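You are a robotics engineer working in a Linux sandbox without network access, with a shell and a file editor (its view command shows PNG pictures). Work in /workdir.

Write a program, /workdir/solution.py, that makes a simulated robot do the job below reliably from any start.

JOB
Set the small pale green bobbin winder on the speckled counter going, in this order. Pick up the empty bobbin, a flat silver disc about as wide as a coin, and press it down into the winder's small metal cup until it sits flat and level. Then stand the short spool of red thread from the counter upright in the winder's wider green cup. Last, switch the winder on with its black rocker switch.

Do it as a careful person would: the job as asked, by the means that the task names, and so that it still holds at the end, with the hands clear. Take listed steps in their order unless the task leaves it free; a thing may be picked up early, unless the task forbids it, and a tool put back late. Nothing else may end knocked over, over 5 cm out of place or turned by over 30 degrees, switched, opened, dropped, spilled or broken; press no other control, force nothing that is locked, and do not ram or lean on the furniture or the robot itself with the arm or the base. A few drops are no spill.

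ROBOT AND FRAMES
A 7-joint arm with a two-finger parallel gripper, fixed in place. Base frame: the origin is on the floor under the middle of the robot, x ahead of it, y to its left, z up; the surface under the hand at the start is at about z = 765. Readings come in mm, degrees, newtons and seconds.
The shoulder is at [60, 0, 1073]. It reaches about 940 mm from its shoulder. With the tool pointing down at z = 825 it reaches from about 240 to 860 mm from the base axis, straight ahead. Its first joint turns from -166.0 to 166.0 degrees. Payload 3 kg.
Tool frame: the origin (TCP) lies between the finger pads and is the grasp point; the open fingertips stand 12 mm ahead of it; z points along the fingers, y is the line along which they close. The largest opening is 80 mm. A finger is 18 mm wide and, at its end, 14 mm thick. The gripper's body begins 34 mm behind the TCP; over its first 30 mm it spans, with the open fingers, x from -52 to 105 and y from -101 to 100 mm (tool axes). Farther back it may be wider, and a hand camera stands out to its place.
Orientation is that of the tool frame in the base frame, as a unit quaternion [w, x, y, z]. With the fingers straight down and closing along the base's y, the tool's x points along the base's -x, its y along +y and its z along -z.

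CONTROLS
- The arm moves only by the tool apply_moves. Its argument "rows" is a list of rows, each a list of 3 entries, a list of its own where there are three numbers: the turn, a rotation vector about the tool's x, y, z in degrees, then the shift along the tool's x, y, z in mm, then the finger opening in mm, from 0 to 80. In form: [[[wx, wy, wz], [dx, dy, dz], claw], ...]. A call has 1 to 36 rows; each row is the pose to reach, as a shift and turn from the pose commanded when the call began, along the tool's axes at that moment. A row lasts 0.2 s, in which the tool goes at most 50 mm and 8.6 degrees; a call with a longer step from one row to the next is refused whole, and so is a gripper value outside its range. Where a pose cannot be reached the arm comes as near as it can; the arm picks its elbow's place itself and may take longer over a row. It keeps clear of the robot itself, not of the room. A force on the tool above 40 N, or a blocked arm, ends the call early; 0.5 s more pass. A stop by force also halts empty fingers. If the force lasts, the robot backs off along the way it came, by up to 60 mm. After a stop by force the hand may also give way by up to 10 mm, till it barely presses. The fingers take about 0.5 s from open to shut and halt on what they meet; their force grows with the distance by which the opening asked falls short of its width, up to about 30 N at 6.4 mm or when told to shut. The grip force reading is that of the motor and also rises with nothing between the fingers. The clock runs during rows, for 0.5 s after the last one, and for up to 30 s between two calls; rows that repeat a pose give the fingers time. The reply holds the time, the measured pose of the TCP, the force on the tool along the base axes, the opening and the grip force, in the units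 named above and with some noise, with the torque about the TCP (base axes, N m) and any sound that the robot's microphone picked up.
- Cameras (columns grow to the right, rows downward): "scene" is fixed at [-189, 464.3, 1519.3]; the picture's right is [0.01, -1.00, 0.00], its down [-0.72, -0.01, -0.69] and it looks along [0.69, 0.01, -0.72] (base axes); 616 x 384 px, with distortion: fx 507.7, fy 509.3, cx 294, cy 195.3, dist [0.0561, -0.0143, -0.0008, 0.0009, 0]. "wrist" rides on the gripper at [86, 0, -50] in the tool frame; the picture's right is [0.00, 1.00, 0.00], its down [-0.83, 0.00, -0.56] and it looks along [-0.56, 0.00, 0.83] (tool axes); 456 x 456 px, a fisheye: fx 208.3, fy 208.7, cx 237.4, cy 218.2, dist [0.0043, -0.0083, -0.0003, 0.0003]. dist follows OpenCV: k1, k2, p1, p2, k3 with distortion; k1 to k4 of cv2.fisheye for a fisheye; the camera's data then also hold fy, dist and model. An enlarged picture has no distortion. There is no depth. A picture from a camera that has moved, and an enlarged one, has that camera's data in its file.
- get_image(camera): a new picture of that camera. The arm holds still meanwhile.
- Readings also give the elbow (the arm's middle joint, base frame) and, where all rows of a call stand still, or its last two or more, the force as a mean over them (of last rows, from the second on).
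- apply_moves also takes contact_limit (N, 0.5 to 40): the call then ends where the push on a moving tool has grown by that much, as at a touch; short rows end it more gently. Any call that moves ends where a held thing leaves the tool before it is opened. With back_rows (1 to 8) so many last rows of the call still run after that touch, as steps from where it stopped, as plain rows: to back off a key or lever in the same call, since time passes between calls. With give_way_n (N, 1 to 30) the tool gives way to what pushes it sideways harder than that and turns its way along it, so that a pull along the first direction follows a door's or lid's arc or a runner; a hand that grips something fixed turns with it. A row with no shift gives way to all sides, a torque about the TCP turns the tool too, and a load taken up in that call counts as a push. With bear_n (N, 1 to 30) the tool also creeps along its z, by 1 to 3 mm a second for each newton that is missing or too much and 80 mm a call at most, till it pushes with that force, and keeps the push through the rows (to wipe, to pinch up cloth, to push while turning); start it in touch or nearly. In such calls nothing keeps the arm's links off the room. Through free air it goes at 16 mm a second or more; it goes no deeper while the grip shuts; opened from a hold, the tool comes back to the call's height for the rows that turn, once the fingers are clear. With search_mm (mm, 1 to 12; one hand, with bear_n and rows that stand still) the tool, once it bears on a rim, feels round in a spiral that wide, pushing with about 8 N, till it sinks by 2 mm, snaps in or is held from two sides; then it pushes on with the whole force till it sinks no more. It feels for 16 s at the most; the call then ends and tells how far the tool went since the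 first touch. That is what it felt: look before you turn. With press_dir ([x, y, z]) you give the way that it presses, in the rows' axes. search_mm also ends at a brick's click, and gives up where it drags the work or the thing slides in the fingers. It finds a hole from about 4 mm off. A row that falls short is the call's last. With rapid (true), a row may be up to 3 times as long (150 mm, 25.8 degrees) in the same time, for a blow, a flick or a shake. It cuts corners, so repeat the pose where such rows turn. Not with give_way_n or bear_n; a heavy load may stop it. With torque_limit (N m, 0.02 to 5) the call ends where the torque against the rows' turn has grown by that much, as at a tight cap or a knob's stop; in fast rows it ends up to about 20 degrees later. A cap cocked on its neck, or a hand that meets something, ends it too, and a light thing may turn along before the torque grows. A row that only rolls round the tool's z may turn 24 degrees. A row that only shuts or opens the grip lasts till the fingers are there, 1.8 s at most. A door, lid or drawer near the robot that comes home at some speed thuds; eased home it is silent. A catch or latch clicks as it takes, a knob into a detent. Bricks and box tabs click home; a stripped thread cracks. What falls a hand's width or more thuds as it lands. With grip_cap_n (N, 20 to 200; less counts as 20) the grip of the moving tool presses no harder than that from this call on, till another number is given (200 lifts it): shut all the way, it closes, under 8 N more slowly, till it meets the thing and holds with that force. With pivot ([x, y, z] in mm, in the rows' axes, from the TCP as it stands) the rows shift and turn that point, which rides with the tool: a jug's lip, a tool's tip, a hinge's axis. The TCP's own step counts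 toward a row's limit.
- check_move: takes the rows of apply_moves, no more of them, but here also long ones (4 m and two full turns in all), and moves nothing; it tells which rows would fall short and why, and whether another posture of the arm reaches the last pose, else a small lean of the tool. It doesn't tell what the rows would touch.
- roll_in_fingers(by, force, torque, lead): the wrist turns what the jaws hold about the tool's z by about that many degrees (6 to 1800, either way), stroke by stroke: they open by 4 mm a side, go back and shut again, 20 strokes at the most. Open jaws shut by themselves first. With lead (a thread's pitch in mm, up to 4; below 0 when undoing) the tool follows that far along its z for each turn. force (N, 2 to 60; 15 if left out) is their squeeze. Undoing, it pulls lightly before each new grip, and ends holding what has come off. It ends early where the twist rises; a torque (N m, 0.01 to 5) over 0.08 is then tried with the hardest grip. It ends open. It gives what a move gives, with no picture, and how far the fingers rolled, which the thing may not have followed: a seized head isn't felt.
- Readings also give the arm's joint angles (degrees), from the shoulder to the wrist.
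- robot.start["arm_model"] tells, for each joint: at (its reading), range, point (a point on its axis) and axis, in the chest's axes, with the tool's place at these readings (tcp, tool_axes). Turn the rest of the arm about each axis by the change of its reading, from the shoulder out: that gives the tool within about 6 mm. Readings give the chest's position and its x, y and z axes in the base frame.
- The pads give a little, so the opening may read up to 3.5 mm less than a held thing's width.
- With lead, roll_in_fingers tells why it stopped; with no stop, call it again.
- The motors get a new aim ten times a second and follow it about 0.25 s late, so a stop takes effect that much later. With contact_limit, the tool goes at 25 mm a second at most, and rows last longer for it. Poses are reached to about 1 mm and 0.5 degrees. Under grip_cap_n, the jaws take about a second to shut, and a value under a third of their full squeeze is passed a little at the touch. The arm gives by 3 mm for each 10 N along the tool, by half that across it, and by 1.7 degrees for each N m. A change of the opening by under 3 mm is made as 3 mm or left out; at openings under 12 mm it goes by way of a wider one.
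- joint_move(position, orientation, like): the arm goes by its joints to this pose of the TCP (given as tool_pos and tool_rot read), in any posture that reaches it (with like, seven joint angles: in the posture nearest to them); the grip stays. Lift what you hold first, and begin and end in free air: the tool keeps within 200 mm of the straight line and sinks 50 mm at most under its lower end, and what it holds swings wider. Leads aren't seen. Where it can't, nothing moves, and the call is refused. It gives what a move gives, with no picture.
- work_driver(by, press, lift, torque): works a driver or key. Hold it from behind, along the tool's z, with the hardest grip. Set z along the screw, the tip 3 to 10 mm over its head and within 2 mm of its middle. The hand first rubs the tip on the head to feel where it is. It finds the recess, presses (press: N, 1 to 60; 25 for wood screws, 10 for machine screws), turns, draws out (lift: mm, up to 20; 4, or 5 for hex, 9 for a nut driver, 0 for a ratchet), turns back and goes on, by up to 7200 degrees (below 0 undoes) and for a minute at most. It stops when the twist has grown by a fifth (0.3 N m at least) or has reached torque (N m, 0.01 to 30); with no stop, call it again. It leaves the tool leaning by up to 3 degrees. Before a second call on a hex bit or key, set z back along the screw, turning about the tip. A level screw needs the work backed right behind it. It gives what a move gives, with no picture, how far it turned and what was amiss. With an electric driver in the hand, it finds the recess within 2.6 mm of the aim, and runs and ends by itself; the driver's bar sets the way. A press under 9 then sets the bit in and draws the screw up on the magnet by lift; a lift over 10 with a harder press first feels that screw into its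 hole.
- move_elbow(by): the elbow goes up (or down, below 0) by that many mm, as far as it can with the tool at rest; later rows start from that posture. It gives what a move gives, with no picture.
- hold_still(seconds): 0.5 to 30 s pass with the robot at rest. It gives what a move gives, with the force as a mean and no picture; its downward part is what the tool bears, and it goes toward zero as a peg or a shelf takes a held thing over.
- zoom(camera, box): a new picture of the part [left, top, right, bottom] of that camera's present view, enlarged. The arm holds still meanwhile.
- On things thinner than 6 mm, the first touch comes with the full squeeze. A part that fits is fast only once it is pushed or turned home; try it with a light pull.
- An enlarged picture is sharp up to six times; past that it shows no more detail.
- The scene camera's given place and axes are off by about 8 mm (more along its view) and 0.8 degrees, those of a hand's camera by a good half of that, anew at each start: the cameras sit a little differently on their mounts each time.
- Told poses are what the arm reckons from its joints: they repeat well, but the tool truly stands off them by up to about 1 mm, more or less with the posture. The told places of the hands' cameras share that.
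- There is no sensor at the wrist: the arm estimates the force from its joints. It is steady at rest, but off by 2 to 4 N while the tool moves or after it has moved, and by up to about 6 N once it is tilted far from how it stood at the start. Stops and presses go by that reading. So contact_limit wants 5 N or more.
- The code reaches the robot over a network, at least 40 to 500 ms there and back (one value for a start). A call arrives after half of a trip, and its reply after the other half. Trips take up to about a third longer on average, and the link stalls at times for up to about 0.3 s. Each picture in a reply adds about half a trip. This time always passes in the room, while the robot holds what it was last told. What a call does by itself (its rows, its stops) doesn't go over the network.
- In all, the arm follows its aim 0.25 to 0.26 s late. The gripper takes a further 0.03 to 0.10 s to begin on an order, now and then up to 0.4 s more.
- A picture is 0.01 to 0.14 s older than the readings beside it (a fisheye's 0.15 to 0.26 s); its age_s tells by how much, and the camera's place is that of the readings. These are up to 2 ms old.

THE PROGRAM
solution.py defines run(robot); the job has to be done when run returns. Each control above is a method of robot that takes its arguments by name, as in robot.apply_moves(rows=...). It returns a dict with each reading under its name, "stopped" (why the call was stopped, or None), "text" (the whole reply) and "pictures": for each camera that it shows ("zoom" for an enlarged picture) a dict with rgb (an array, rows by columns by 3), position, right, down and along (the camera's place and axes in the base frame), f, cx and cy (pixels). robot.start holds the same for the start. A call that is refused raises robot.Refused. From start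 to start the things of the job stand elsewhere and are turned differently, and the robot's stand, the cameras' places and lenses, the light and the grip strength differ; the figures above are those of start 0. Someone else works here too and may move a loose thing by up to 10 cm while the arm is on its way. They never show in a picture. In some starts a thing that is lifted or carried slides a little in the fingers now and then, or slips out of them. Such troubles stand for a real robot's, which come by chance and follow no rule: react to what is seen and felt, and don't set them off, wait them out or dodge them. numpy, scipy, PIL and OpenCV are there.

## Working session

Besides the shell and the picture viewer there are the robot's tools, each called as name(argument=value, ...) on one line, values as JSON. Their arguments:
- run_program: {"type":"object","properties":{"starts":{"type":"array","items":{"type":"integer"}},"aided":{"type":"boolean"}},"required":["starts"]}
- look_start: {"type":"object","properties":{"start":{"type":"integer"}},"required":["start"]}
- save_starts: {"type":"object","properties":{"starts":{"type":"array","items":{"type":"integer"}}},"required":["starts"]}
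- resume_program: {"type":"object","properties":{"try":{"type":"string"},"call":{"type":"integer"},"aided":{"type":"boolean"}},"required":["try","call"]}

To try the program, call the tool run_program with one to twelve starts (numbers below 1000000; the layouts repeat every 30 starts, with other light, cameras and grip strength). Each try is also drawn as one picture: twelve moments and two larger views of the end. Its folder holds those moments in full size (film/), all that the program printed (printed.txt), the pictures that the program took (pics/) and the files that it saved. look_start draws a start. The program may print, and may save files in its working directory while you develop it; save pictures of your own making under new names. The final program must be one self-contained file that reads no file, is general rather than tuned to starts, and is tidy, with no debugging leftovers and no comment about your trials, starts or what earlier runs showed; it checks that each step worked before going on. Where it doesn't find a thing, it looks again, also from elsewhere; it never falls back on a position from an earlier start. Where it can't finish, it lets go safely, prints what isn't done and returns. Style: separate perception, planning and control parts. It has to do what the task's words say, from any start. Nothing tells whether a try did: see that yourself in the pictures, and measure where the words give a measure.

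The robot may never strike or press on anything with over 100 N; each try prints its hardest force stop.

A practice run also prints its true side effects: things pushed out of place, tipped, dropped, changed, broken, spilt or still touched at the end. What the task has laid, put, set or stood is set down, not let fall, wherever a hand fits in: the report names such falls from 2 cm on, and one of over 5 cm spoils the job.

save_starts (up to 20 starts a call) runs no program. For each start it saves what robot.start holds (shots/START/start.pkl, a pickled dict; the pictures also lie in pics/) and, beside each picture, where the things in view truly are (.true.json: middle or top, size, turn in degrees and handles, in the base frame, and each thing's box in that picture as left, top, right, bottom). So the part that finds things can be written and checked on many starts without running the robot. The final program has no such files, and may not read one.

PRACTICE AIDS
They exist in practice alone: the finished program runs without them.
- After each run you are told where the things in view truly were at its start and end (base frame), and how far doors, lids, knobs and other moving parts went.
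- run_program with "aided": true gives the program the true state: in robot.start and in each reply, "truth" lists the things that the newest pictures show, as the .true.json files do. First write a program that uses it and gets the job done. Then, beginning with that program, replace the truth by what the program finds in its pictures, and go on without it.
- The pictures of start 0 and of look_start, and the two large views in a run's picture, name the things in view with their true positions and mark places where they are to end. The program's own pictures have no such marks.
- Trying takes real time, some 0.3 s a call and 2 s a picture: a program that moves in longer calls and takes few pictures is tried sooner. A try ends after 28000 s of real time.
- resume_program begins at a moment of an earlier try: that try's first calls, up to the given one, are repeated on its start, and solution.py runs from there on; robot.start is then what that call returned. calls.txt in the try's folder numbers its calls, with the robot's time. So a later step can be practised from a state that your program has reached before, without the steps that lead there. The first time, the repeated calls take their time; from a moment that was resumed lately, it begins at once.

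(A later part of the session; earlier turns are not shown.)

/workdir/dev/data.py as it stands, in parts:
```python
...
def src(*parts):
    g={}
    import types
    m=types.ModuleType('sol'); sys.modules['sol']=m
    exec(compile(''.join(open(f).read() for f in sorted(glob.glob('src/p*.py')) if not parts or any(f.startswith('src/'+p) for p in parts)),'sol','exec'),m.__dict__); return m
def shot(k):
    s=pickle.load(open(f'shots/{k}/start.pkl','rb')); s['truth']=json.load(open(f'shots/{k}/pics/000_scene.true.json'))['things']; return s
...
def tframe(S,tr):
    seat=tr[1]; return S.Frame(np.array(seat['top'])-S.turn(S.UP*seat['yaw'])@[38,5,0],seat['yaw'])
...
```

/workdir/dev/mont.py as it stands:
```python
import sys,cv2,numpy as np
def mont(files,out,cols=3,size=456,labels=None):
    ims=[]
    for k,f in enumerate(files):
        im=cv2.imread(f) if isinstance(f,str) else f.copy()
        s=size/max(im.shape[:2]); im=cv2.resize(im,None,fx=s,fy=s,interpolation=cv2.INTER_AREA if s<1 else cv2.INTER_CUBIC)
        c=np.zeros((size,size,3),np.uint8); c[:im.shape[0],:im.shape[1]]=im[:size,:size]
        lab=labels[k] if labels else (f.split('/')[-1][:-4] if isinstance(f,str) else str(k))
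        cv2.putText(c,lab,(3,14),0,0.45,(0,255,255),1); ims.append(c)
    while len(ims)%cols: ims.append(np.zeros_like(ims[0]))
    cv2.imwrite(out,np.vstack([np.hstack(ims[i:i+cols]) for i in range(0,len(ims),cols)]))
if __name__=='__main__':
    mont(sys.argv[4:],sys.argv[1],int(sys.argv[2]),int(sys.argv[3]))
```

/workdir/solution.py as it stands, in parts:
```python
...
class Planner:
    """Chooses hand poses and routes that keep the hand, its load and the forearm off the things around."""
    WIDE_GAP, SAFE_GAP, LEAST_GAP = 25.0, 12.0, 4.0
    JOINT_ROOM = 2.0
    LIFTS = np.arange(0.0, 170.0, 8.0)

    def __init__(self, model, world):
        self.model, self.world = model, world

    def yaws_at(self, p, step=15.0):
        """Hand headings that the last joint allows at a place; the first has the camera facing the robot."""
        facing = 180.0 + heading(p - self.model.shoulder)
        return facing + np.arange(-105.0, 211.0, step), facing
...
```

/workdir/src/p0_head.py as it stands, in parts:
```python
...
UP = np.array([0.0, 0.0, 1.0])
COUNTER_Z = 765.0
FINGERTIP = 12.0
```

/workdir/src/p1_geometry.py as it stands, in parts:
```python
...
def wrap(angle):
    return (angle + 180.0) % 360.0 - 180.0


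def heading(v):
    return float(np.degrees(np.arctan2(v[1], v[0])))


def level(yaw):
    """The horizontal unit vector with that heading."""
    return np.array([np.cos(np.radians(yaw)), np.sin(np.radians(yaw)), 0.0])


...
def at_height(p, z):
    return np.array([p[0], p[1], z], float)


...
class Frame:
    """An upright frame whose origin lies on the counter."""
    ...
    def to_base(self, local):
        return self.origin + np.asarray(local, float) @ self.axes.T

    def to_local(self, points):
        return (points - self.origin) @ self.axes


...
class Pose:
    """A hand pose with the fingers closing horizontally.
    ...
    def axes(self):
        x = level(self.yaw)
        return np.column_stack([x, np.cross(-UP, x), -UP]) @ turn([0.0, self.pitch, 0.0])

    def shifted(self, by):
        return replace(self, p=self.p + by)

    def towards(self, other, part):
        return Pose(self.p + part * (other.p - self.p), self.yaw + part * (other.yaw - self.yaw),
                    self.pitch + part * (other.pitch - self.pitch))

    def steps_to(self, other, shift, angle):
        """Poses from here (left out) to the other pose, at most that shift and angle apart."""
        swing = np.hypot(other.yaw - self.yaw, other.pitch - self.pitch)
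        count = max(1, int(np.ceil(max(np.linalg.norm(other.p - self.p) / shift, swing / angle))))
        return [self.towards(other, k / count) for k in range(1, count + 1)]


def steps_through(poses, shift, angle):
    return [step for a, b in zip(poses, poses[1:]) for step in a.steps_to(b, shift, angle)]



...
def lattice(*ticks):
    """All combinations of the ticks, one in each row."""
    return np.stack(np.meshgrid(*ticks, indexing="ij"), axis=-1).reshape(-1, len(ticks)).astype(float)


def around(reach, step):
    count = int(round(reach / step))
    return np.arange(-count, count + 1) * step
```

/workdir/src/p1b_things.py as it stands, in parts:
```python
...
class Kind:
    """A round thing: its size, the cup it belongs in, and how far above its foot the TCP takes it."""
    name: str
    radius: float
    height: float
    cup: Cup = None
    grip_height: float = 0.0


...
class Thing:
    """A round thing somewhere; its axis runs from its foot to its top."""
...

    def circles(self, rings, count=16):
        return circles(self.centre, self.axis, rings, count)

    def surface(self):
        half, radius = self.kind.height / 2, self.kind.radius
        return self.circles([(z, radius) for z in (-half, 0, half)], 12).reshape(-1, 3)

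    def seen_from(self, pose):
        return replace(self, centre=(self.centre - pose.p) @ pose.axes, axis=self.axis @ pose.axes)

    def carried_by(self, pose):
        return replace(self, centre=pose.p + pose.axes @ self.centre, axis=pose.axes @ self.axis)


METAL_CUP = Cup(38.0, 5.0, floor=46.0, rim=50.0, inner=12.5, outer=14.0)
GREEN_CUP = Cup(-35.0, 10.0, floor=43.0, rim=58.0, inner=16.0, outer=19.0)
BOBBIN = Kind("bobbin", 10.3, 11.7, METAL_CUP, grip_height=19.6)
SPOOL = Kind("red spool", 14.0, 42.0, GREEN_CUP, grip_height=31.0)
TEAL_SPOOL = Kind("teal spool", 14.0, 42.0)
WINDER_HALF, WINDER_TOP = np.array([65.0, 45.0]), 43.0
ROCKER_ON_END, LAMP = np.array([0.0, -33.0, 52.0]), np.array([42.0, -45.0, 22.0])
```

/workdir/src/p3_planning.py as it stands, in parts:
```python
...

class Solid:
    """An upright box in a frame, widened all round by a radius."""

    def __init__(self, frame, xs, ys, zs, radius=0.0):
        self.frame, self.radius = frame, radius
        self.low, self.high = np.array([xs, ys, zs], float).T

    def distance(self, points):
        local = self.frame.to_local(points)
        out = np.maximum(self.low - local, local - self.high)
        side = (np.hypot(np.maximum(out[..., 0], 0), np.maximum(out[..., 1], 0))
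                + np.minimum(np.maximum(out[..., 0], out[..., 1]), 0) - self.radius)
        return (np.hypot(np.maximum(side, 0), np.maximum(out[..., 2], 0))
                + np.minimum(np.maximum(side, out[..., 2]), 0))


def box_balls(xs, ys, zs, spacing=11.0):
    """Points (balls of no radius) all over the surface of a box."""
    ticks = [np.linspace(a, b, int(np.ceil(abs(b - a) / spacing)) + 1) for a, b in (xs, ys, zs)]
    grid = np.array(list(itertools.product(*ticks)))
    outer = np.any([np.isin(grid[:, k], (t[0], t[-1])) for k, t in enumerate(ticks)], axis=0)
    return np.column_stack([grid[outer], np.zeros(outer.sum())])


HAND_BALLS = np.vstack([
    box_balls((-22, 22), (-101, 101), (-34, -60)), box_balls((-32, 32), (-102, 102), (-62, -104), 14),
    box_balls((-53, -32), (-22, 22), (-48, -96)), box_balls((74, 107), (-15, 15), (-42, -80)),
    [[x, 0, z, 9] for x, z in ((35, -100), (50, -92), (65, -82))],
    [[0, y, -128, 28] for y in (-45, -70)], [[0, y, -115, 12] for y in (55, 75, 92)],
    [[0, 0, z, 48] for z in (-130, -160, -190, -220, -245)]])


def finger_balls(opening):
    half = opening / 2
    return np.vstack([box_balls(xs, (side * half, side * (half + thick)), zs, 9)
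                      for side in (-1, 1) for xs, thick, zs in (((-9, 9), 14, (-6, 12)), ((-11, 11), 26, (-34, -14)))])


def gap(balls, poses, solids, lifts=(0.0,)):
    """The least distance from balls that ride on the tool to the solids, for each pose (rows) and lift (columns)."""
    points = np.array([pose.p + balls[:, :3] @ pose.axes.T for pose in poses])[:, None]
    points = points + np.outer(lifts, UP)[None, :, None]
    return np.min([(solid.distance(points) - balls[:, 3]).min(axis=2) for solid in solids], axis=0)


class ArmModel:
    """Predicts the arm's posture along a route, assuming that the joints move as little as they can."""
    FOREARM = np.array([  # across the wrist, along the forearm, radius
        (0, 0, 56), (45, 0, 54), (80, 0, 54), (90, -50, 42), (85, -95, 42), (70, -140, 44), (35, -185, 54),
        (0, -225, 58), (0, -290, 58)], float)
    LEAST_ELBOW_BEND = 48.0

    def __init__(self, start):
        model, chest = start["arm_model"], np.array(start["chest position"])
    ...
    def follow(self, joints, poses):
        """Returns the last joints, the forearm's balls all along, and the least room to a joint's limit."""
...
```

View /workdir/m0.png

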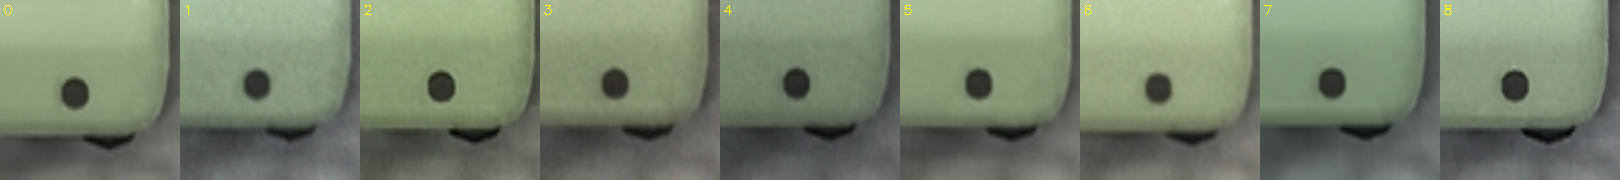

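```bash
cd /workdir && mkdir -p old && cp -r src old/src_v1 && python - <<'E'
s=open('src/p1b_things.py').read()
s=s.replace("np.array([42.0, -45.0, 22.0])","np.array([40.0, -45.0, 24.0])")
s=s.replace('''    """A round thing: its size, the cup it belongs in, and how far above its foot the TCP takes it."""''','''    """A round thing: its size, the cup it belongs in, and how much of its foot the fingertips leave free."""''')
s=s.replace("    grip_height: float = 0.0","    free_foot: float = 0.0").replace("grip_height=19.6","free_foot=5.2").replace("grip_height=31.0","free_foot=16.6")
s=s.replace('''    def circles(self, rings, count=16):
        return circles(self.centre, self.axis, rings, count)

''','').replace("self.circles([(z, radius) for z in (-half, 0, half)], 12)","circles(self.centre, self.axis, [(z, radius) for z in (-half, 0, half)], 12)")
s=s.replace('''    def surface(self):''','''    def lean(self, yaw):
        """How far its foot is swung toward that heading, in the sense of a hand's pitch."""
        return float(np.degrees(np.arctan2(-self.axis @ level(yaw), self.axis[2])))

    def surface(self):''')
open('src/p1b_things.py','w').write(s)

s=open('src/p3_planning.py').read()
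a=s.index('class Solid:'); b=s.index('def box_balls')
s=s[:a]+'''class Solid:
    """An upright box in a frame, widened all round by a radius."""

    def __init__(self, frame, xs, ys, zs, radius=0.0):
        self.frame, self.radius = frame, radius
        self.low, self.high = np.array([xs, ys, zs], float).T

    def beside_and_height(self, points):
        local = self.frame.to_local(points)
        x, y = (np.maximum(self.low[k] - local[..., k], local[..., k] - self.high[k]) for k in (0, 1))
        beside = np.hypot(np.maximum(x, 0), np.maximum(y, 0)) + np.minimum(np.maximum(x, y), 0)
        return beside - self.radius, local[..., 2]

    def distance(self, points):
        beside, z = self.beside_and_height(points)
        over = np.maximum(self.low[2] - z, z - self.high[2])
        return np.hypot(np.maximum(beside, 0), np.maximum(over, 0)) + np.minimum(np.maximum(beside, over), 0)

    def lift_to_clear(self, points, reach):
        """How far each point has to rise to be out of that reach of the solid."""
        beside, z = self.beside_and_height(points)
        over = np.sqrt(np.maximum(reach ** 2 - np.maximum(beside, 0) ** 2, 0))
        return np.where((beside < reach) & (z > self.low[2] - over), np.maximum(self.high[2] + over - z, 0), 0)


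class World:
    """What has been seen so far: the winder's frame, the appliances beside it and the loose things."""
    TALLEST = 320.0

    def __init__(self, winder):
        self.winder, self.things, self.appliances = winder, {}, None

    def place_appliances(self, handwheel, button):
        """The sewing machine is known by its handwheel, the laminator by its button; both stand along the counter."""
        self.appliances = []
        if handwheel is not None:
            at = Frame(handwheel, self.winder.yaw)
            self.appliances += [Solid(at, (-412, -7), (-116, 140), (0, 74)), Solid(at, (-412, -14), (-66, 65), (0, 285)),
                                Solid(at, (-14, 13), (-39, 39), (182, 258)), Solid(at, (-104, -50), (-89, -65), (123, 177)),
                                Solid(at, (-122, -122), (10, 10), (0, 328), 25)]
        if button is not None:
            at = Frame(button, self.winder.yaw)
            self.appliances += [Solid(at, (-22, 298), (-69, 51), (0, 97)), Solid(at, (13, 263), (-269, 251), (0, 34))]

    def solids(self, *without):
        """Everything to keep off. Until the appliances are placed, so is all space in which they might stand."""
        at, wide = self.winder, (-2000, 2000)
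        groups = {
            "counter": [Solid(at, wide, wide, (-500, self.TALLEST if self.appliances is None else 0))],
            "behind the winder": [Solid(at, wide, (190, 900), (0, 900)), Solid(at, wide, (90, 900), (360, 900))],
            "appliances": self.appliances or [],
            "winder": [Solid(at, (-57, 57), (-37, 37), (0, WINDER_TOP), 8), Solid(at, (-7, 7), (-37, -13), (0, 54)),
                       Solid(at, (0, 0), (30, 30), (0, 58), 3),
                       *(Solid(at, (cup.x,) * 2, (cup.y,) * 2, (0, cup.rim), cup.outer) for cup in (METAL_CUP, GREEN_CUP))]}
        for kind, thing in self.things.items():
            along, top = kind.height / 2 * np.hypot(*thing.axis[:2]), thing.surface()[:, 2].max() - COUNTER_Z
            groups[kind] = [Solid(Frame(thing.centre, heading(thing.axis)), (-along, along), (0, 0), (0, top), kind.radius)]
        return [solid for name, group in groups.items() if name not in without for solid in group]

    def support(self, points):
        """The height at which a small thing comes to rest under each point."""
        local = self.winder.to_local(points)[..., :2]
        off_cup = np.linalg.norm(local - (METAL_CUP.x, METAL_CUP.y), axis=-1)
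        return COUNTER_Z + np.select([off_cup < 3.5, off_cup < 22, np.all(abs(local) < WINDER_HALF, axis=-1)],
                                     [METAL_CUP.floor, (METAL_CUP.floor + METAL_CUP.rim) / 2, WINDER_TOP], 0.0)

    def in_work_area(self, points):
        x, y = np.moveaxis(self.winder.to_local(points)[..., :2], -1, 0)
        free = (abs(x) < 400) & (-440 < y) & (y < 130)
        for solid in self.appliances or []:
            if solid.low[2] == 0:
                free &= solid.beside_and_height(points)[0] > 0
        return free

    def seats(self, thing):
        """Whether the thing stands in its cup."""
        kind, cup = thing.kind, thing.kind.cup
        off = self.winder.to_local(thing.foot) - cup.at(cup.floor)
        return thing.tilt < 8 and np.hypot(*off[:2]) < cup.inner - kind.radius + 1.3 and abs(off[2]) < 3.5


'''+s[b:]
a=s.index('def gap('); b=s.index('class ArmModel')
s=s[:a]+'''def tip_drop(pitch):
    """How far the lowest edge of the fingertips hangs under the TCP."""
    return FINGERTIP * np.cos(np.radians(pitch)) + 9.0 * abs(np.sin(np.radians(pitch)))


def riding(balls, poses):
    """Where balls that ride on the tool are at each pose."""
    return np.array([pose.p + balls[:, :3] @ pose.axes.T for pose in poses])


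def gap(balls, poses, solids):
    """For each pose, the least distance from the balls on the tool to the solids."""
    points = riding(balls, poses)
    return np.min([(solid.distance(points) - balls[:, 3]).min(axis=1) for solid in solids], axis=0)


'''+s[b:]
s=s.replace("def box_balls(xs, ys, zs, spacing=11.0)","def box_balls(xs, ys, zs, spacing=15.0)").replace("box_balls((-32, 32), (-102, 102), (-62, -104), 14)","box_balls((-32, 32), (-102, 102), (-62, -104), 22)")
open('src/p3_planning.py','w').write(s)
E
cat > src/p3b_planner.py <<'E'


@dataclass(frozen=True, eq=False)
class Plan:
    """A working pose, and the route to the place from which the hand enters it."""
    pose: Pose
    route: list


class Planner:
    """Chooses hand poses and routes that keep the hand, its load and the forearm off the things around.

    A load is a Thing in the tool's frame.
    """
    WIDE_GAP, SAFE_GAP, LEAST_GAP = 25.0, 12.0, 4.0
    HOVER, STAND_OFF, OVER_RIM, OVER_COUNTER = 52.0, 62.0, 16.0, 20.0
    UPRIGHT_PITCHES = ((0, 20), (8, 10), (10, 30), (22, 0), (26, 40), (34, -10))

    def __init__(self, arm, model, world):
        self.arm, self.model, self.world = arm, model, world

    def yaws_at(self, p, through=None, step=10.0):
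        """Headings of the hand that the last joint allows at a place, spaced so that they pass through the given one."""
        facing = 180.0 + heading(p - self.model.shoulder)
        yaws = (self.world.winder.yaw if through is None else through) + np.arange(-720.0, 721.0, step)
        return yaws[(facing - 115 < yaws) & (yaws < facing + 215)]

    def facing_winder(self, p, turned=0.0):
        """The heading that has the camera toward the back of the winder."""
        return self.yaws_at(p)[-1] - 60 + wrap(self.world.winder.yaw + 90 - self.yaws_at(p)[-1] + 60) + turned

    def crowding(self, clear):
        return max(0.0, self.WIDE_GAP - clear) + 3 * max(0.0, self.SAFE_GAP - clear)

    def strain(self, joints, poses, clear):
        """The cost of the arm's postures and of the gaps along the poses (None if it won't do), and the last joints."""
        end, forearm, room = self.model.follow(joints, poses)
        clear = min(clear, *((solid.distance(forearm[..., :3]) - forearm[..., 3]).min() for solid in self.world.solids()))
        if room < 2.0 or clear < self.LEAST_GAP:
            return None, end
        return self.crowding(clear) + max(0.0, 10.0 - room) + 0.6 * max(0.0, abs(end[2]) - 45.0), end

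    def detours(self, start, goal):
        yield []
        middle = start.towards(goal, 0.5)
        for side in (70, -70):
            yield [middle.shifted(level(heading(goal.p - start.p) + 90) * side)]
        for spot in ((30, -230), (40, -130), (-40, -300)):
            hub = at_height(self.world.winder.to_base((*spot, 0)), max(start.p[2], goal.p[2]))
            yield [replace(middle, p=hub)]
            yield [replace(start, p=hub), replace(goal, p=hub)]

    def routes(self, goal, opening, load=None):
        """Yields (cost, poses, last joints) for ways to the goal that rise over what is in between, but no higher."""
        start, balls = self.arm.pose, np.vstack([HAND_BALLS, finger_balls(opening)])
        solids, margin = self.world.solids(), self.WIDE_GAP
        if load is not None:
            balls = np.vstack([balls, np.pad(load.surface(), ((0, 0), (0, 1)))])
            solids, margin = self.world.solids(load.kind), self.OVER_RIM
        at_ends = [gap(balls, [start, goal], [solid]).min() for solid in solids]
        for vias in self.detours(start, goal):
            line = [start] + steps_through([start, *vias, goal], 16.0, 7.0)
            if load is not None:
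                line = [replace(pose, p=at_height(pose.p, min(start.p[2], goal.p[2]))) for pose in line]
            points, lifts, index = riding(balls, line), np.zeros(len(line)), np.arange(len(line))
            lifts[[0, -1]] = start.p[2] - line[0].p[2], goal.p[2] - line[-1].p[2]
            for _ in range(2):
                lifts += np.max([solid.lift_to_clear(points + UP * lifts[:, None, None],
                                                     balls[:, 3] + np.clip(end - 1.0, 1.0, margin)).max(axis=1)
                                 for solid, end in zip(solids, at_ends)], axis=0)
                lifts = (lifts - 12.0 * np.maximum(abs(index[:, None] - index) - 1, 0)).max(axis=1)
            path = [start, *(pose.shifted(UP * lift) for pose, lift in zip(line, lifts)), goal]
            steps = steps_through(path, 25.0, 10.0)
            clear = min(gap(balls, steps, [solid]).min() + max(0.0, margin - end) for solid, end in zip(solids, at_ends))
            cost, joints = self.strain(self.arm.joints, steps, clear + self.WIDE_GAP - margin)
            if cost is not None and clear > margin - 8.0:
                length = sum(np.linalg.norm(b.p - a.p) for a, b in zip(path, path[1:]))
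                yield cost + 0.04 * length + (0.02 if load is None else 0.15) * lifts.mean(), path[1:], joints

    def route(self, goal, load=None):
        """The best way to the goal with the fingers as they are, or None."""
        return min(self.routes(goal, self.arm.width, load), key=lambda found: found[0], default=(0, None))[1]

    def choose(self, options, opening, rise, back=0.0, touches=(), load=None, routed=True):
        """The best of (cost, working pose) options. Each is entered from that rise above and that far behind it."""
        ignored = [name for name in touches if isinstance(name, Kind)] + ([load.kind] if load else [])
        poses = [pose.shifted(UP * part * rise) for _, pose in options for part in (0.0, 0.5, 1.0)]
        gaps = np.minimum(gap(HAND_BALLS, poses, self.world.solids(*ignored)),
                          gap(finger_balls(opening), poses, self.world.solids(*ignored, *touches)) + 4.0)
        gaps = gaps.reshape(-1, 3).min(axis=1)
        queue = [(cost + self.crowding(clear), k, 0, None) for k, ((cost, _), clear) in enumerate(zip(options, gaps))
                 if clear >= self.LEAST_GAP]
        heapq.heapify(queue)
        routings = 0
        while queue:
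            cost, k, stage, route = heapq.heappop(queue)
            pose = options[k][1]
            way_in = [pose.shifted(UP * rise - level(pose.yaw) * back), pose.shifted(UP * rise), pose]
            if stage == (2 if routed else 1):
                return Plan(pose, route)
            if stage == 0:
                near = self.model.follow(self.arm.joints, self.arm.pose.steps_to(way_in[0], 60.0, 20.0))[0]
                found = [(0.0, None, near)]
            else:
                routings += 1
                found = self.routes(way_in[0], opening, load) if routings <= 12 else []
            for effort, route, joints in sorted(found, key=lambda way: way[0]):
                strain = self.strain(joints, steps_through(way_in, 25.0, 10.0), gaps[k])[0]
                if strain is not None:
                    heapq.heappush(queue, (options[k][0] + strain + 0.2 * effort, k, stage + 1, route))
                    break
        return None

    def grasp(self, thing, opening, to_right_it=False):
        """A grasp across the thing, pitched so that the hand can then set it upright if that can be done."""
        kind, options = thing.kind, []
        if thing.tilt < 12:
            for yaw, (cost, pitch) in itertools.product(self.yaws_at(thing.centre), self.UPRIGHT_PITCHES):
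                tcp = thing.foot + UP * (kind.free_foot + tip_drop(pitch)) + level(yaw) * 0.075 * pitch
                options.append((cost + 0.05 * abs(yaw - self.facing_winder(tcp, -30)), Pose(tcp, yaw, pitch)))
        else:
            under = thing.surface()[:, 2].min()
            for yaw, pitch in itertools.product(self.yaws_at(thing.centre, heading(thing.axis), 180.0), range(-10, 51, 10)):
                left = self.leaning_left(pitch - thing.lean(yaw))
                rights = left < np.degrees(np.arctan2(2 * kind.radius, kind.height)) - 12
                tcp = thing.foot + thing.axis * min(kind.free_foot + 14.0, 0.74 * kind.height) if rights else thing.centre
                tcp = at_height(tcp, max(tcp[2], under + 3.0 + tip_drop(pitch)))
                if rights or not to_right_it:
                    options.append((2 * left if rights else 150 + abs(pitch - 10), Pose(tcp, yaw, pitch)))
        return options and self.choose(options, opening, self.HOVER, touches=(kind, "counter"), routed=not to_right_it)

    @staticmethod
    def leaning_left(pitch):
        """The lean that remains when the hand, near the counter, comes as close to that pitch as it can."""
        return abs(pitch - np.clip(pitch, -30.0, 45.0))

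    @staticmethod
    def upright_pitch(load):
        return -load.carried_by(Pose(np.zeros(3), 0.0)).lean(0.0)

    def seat(self, load, yaw, pitch):
        """The pose at which the load's foot is on the floor of its cup."""
        cup, pose = load.kind.cup, Pose(np.zeros(3), yaw, pitch)
        return pose.shifted(self.world.winder.to_base(cup.at(cup.floor)) - load.carried_by(pose).foot)

    def insertion(self, load):
        cup, pitch = load.kind.cup, self.upright_pitch(load)
        if not -12 <= pitch <= 45:
            return None
        place = self.world.winder.to_base(cup.at(cup.floor))
        options = [(0.15 * abs(yaw - self.facing_winder(place)), self.seat(load, yaw, pitch)) for yaw in self.yaws_at(place)]
        return self.choose(options, 2 * load.kind.radius + 14, cup.rim - cup.floor + self.OVER_RIM, self.STAND_OFF,
                           touches=("winder",), load=load)

    def set_down(self, load):
        """A free place on the counter: upright if the hand can do that, else lying so that the next grasp can."""
        kind, opening, upright = load.kind, 2 * load.kind.radius + 14, self.upright_pitch(load)
        stands = self.leaning_left(upright) < np.degrees(np.arctan2(2 * kind.radius, kind.height)) - 8
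        pitch = np.clip(upright if stands else upright - 90 * np.sign(upright), -30.0, 45.0)
        spots = self.world.winder.to_base(lattice(range(-80, 140, 35), range(-330, -110, 35), (10,)))
        room = np.min([solid.distance(spots) for solid in self.world.solids(kind, "counter")], axis=0)
        for k in np.argsort(0.15 * np.linalg.norm(spots - self.arm.pose.p, axis=1) - np.minimum(room, 90))[:8]:
            options = []
            for yaw in self.yaws_at(spots[k], step=20.0):
                pose = Pose(spots[k], yaw, pitch)
                pose = pose.shifted(UP * (COUNTER_Z - load.carried_by(pose).surface()[:, 2].min()))
                if stands or self.grasp(load.carried_by(pose), opening + 8, to_right_it=True):
                    options.append((0.05 * abs(yaw - self.arm.pose.yaw), pose))
            plan = options and self.choose(options, opening, self.OVER_COUNTER, touches=("counter",), load=load)
            if plan:
                return plan
        return None

    def switch_press(self):
        """A pose with the shut fingertips' lowest edge on the rocker's "I" end."""
        place = self.world.winder.to_base(ROCKER_ON_END)
        options = [(cost + 0.15 * abs(yaw - self.facing_winder(place)),
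                    Pose(place + UP * tip_drop(pitch) + level(yaw) * (4.3 if pitch == 20 else 1.8), yaw, pitch))
                   for yaw in self.yaws_at(place) for cost, pitch in ((0, 20), (10, 30))]
        return self.choose(options, 0.0, 25.0, touches=("winder",))
E
cat > dev/plantest.py <<'E'
import sys; sys.path.insert(0,'dev')
from data import *
S=src('p0','p1','p3'); UP=S.UP
np.set_printoptions(precision=0,suppress=True,linewidth=200)
class A: pass
def setup(k):
    s=shot(k); F=tframe(S,s['truth']); w=S.World(F); w.place_appliances(F.to_base((-159,-99,0)),F.to_base((212,-61,0)))
    w.things[S.TEAL_SPOOL]=S.Thing(S.TEAL_SPOOL,F.to_base((70,-250,21)),UP)
    w.things[S.BOBBIN]=S.Thing(S.BOBBIN,S.at_height(s['truth'][0]['centre'],770.85),UP); w.things[S.SPOOL]=S.Thing(S.SPOOL,np.array(s['truth'][2]['centre']),UP)
    a=A(); a.joints=np.array(s['joint angles']); a.pose=S.Pose(np.array(s['tool_pos']),180.); a.width=80
    P=S.Planner(a,S.ArmModel(s),w); return F,w,a,P
def go(a,P,path):
    a.joints,_,room=P.model.follow(a.joints,S.steps_through([a.pose,*path],25,10)); a.pose=path[-1]; return room
def survey(F,a,P):
    for p,y,pt in(((20,-270,345),-180,10),((20,-250,345),-90,0),((20,-210,345),0,20),((20,-200,170),-70,10),((10,-70,150),0,20),((20,-320,260),0,20)):
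        p=F.to_base(p); r=P.route(S.Pose(p,P.facing_winder(p,y),pt))
        if r is None: print('survey no route',y); continue
        go(a,P,r)
def transfer(F,w,a,P,kind,verbose=True):
    out=[]
    for it in range(4):
        th=w.things[kind]; a.width=op=2*kind.radius+22; t=time.time(); g=P.grasp(th,op)
        if not g: return out+['NOGRASP']
        top=max(p.p[2] for p in g.route)-765; go(a,P,g.route+[g.pose]); load=th.seen_from(g.pose); a.width=2*kind.radius; go(a,P,[g.pose.shifted(UP*20)])
        out.append('G%d/%d top%d j3=%d %.1fs'%(g.pose.yaw-F.yaw,g.pose.pitch,top,a.joints[2],time.time()-t)); t=time.time()
        i=P.insertion(load)
        if i:
            top=max(p.p[2] for p in i.route)-765; go(a,P,i.route+[i.pose]); w.things[kind]=load.carried_by(i.pose); go(a,P,[i.pose.shifted(UP*55)])
            return out+['I%d top%d j3=%d %.1fs'%(i.pose.yaw-F.yaw,top,a.joints[2],time.time()-t)]
        d=P.set_down(load)
        if not d: return out+['NODOWN']
        go(a,P,d.route+[d.pose]); th=load.carried_by(d.pose); go(a,P,[d.pose.shifted(UP*55)])
        if th.tilt<30: th=S.Thing(kind,S.at_height(th.centre,765+kind.height/2),UP)
        w.things[kind]=th; out.append('D%s %d/%d tilt%d %.1fs'%(F.to_local(d.pose.p)[:2],d.pose.yaw-F.yaw,d.pose.pitch,th.tilt,time.time()-t))
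    return out+['LOOP']
if __name__=='__main__':
  for k in map(int,sys.argv[1:]):
    F,w,a,P=setup(k); survey(F,a,P); o=[]
    for kind in(S.BOBBIN,S.SPOOL): o+=[str(F.to_local(w.things[kind].centre)[:2])]+transfer(F,w,a,P,kind)
    a.width=0; sw=P.switch_press(); print(k,*o,'SW',sw and '%d/%d'%(sw.pose.yaw-F.yaw,sw.pose.pitch),flush=True)
E
export OMP_NUM_THREADS=1; (timeout 560 python dev/plantest.py $(seq 0 2 29) > /tmp/a.txt 2>&1 &) ; timeout 560 python dev/plantest.py $(seq 1 2 29) > /tmp/b.txt 2>&1; sleep 5; cat /tmp/a.txt /tmp/b.txt | sort -n
```

```text
0 [-10. -77.] G450/20 top260 j3=11 0.9s I450 top85 j3=20 1.4s [-132. -183.] G190/40 top120 j3=9 1.9s I460 top147 j3=6 1.2s SW 450/20
1 [  80. -395.] G420/20 top260 j3=17 4.4s I450 top85 j3=36 3.1s [ -43. -122.] G480/20 top120 j3=40 1.7s I470 top104 j3=43 2.9s SW 450/20
2 [ 111. -363.] G420/20 top260 j3=0 4.0s I450 top85 j3=28 3.0s [  90. -105.] G420/20 top120 j3=13 0.9s I470 top104 j3=37 2.3s SW 450/20
3 [-114. -404.] G430/20 top260 j3=3 2.8s I450 top85 j3=18 3.2s [-158. -338.] G420/20 top120 j3=16 8.4s I470 top104 j3=31 4.8s SW 450/20
4 [-80. -72.] G370/0 top260 j3=27 1.1s I450 top83 j3=42 2.8s [ 194. -374.] G420/20 top118 j3=25 3.4s I470 top104 j3=46 5.0s SW 450/20
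5 [ -93. -211.] G480/20 top260 j3=-4 1.4s I450 top85 j3=-4 1.6s [  25. -359.] G420/20 top120 j3=-36 5.7s I470 top104 j3=21 3.2s SW 450/20
6 [  -2. -337.] G420/20 top260 j3=3 4.2s I450 top85 j3=27 1.7s [ 194. -399.] G420/20 top120 j3=0 8.5s I470 top104 j3=38 4.7s SW 450/20
7 [-155. -380.] G420/20 top260 j3=14 6.2s I450 top85 j3=25 3.6s [ 179. -379.] G430/20 top120 j3=0 2.7s I470 top104 j3=34 4.9s SW 450/20
8 [ 192. -401.] G420/10 top260 j3=11 5.1s I450 top84 j3=35 3.4s [-31. -98.] G480/20 top119 j3=37 0.9s I470 top104 j3=39 2.3s SW 450/20
9 [ 46. -94.] G440/20 top260 j3=5 3.2s I450 top85 j3=22 1.4s [-123. -230.] G460/20 top120 j3=17 0.9s I470 top104 j3=35 3.1s SW 450/20
10 [-193. -408.] G420/20 top260 j3=40 4.9s I450 top85 j3=40 3.7s [ 252. -369.] G450/20 top120 j3=31 1.9s I470 top104 j3=45 5.6s SW 450/20
11 [ -85. -207.] G360/10 top260 j3=30 1.7s I450 top84 j3=40 3.2s [ -16. -180.] G450/20 top119 j3=25 4.1s I470 top104 j3=43 2.8s SW 450/20
12 [ -97. -392.] G420/20 top260 j3=39 4.7s I450 top85 j3=39 3.3s [ 160. -106.] G360/40 top120 j3=14 1.1s I470 top105 j3=25 0.7s SW 450/20
13 [-228. -349.] G410/20 top260 j3=9 4.6s I450 top85 j3=22 3.7s [-149. -360.] G420/20 top120 j3=14 8.8s I470 top104 j3=33 4.1s SW 450/20
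14 [ 160. -291.] G380/20 top260 j3=-15 1.6s I450 top85 j3=19 1.8s [  -2. -333.] G420/20 top120 j3=4 6.9s I470 top104 j3=32 3.0s SW 450/20
15 [ 155. -287.] G430/20 top260 j3=7 2.8s I450 top85 j3=31 1.7s [ 167. -385.] G430/20 top120 j3=14 9.1s I470 top104 j3=38 4.5s SW 450/20
16 [ 181. -358.] G390/20 top260 j3=24 3.7s I450 top85 j3=41 3.4s [138. -64.] G370/30 top120 j3=21 2.4s I470 top105 j3=37 1.4s SW 450/20
17 [-193. -346.] G420/20 top260 j3=11 5.4s I450 top85 j3=22 3.4s [-133. -182.] G190/40 top120 j3=12 1.6s I190 top105 j3=3 1.5s SW 450/20
18 [136. -95.] G350/40 top260 j3=30 0.9s I450 top86 j3=36 1.2s [ -26. -385.] G420/20 top121 j3=46 7.6s I470 top104 j3=47 3.7s SW 450/20
19 [ -59. -187.] G490/20 top260 j3=26 0.9s I450 top85 j3=17 1.5s [ 105. -198.] G260/20 top120 j3=-11 6.3s I470 top104 j3=29 3.3s SW 450/20
20 [-68. -94.] G380/0 top260 j3=7 3.7s I450 top83 j3=19 1.6s [ -3. -91.] G440/20 top118 j3=3 1.4s I470 top104 j3=24 2.6s SW 450/20
21 [  80. -181.] G310/20 top260 j3=3 1.1s I450 top85 j3=26 1.9s [  20. -377.] G420/20 top120 j3=16 8.5s I470 top104 j3=35 2.4s SW 450/20
22 [ -79. -334.] G420/20 top260 j3=35 2.9s I450 top85 j3=37 2.6s [ -34. -233.] G430/20 top120 j3=30 3.0s I470 top104 j3=44 2.7s SW 450/20
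23 [  33. -150.] G430/20 top260 j3=13 3.7s I450 top85 j3=28 0.5s [  98. -382.] G420/20 top120 j3=12 8.3s I470 top104 j3=38 4.8s SW 450/20
24 [-220. -403.] G420/20 top260 j3=37 3.4s I450 top85 j3=36 3.9s [   7. -389.] G420/20 top120 j3=35 8.4s I470 top104 j3=44 3.3s SW 450/20
25 [-119. -353.] G420/20 top260 j3=36 5.4s I450 top85 j3=36 3.0s [ 287. -371.] G270/20 top120 j3=9 4.0s I470 top104 j3=45 6.7s SW 450/20
26 [ -14. -227.] G400/20 top260 j3=28 0.9s I450 top85 j3=40 1.5s [ -21. -342.] G420/20 top120 j3=36 7.0s I470 top104 j3=44 3.2s SW 450/20
27 [  71. -347.] G230/20 top260 j3=5 1.7s I450 top85 j3=26 4.7s [  20. -409.] G460/20 top120 j3=16 8.9s I470 top104 j3=33 4.6s SW 450/20
28 [ -83. -239.] G460/20 top260 j3=-14 2.0s I450 top85 j3=20 1.6s [ 213. -373.] G420/20 top120 j3=-15 1.9s I470 top104 j3=34 4.4s SW 450/20
29 [-132. -303.] G420/20 top260 j3=36 2.6s I450 top85 j3=38 3.1s [  54. -197.] G310/20 top120 j3=23 3.3s I470 top104 j3=43 3.6s SW 450/20
```

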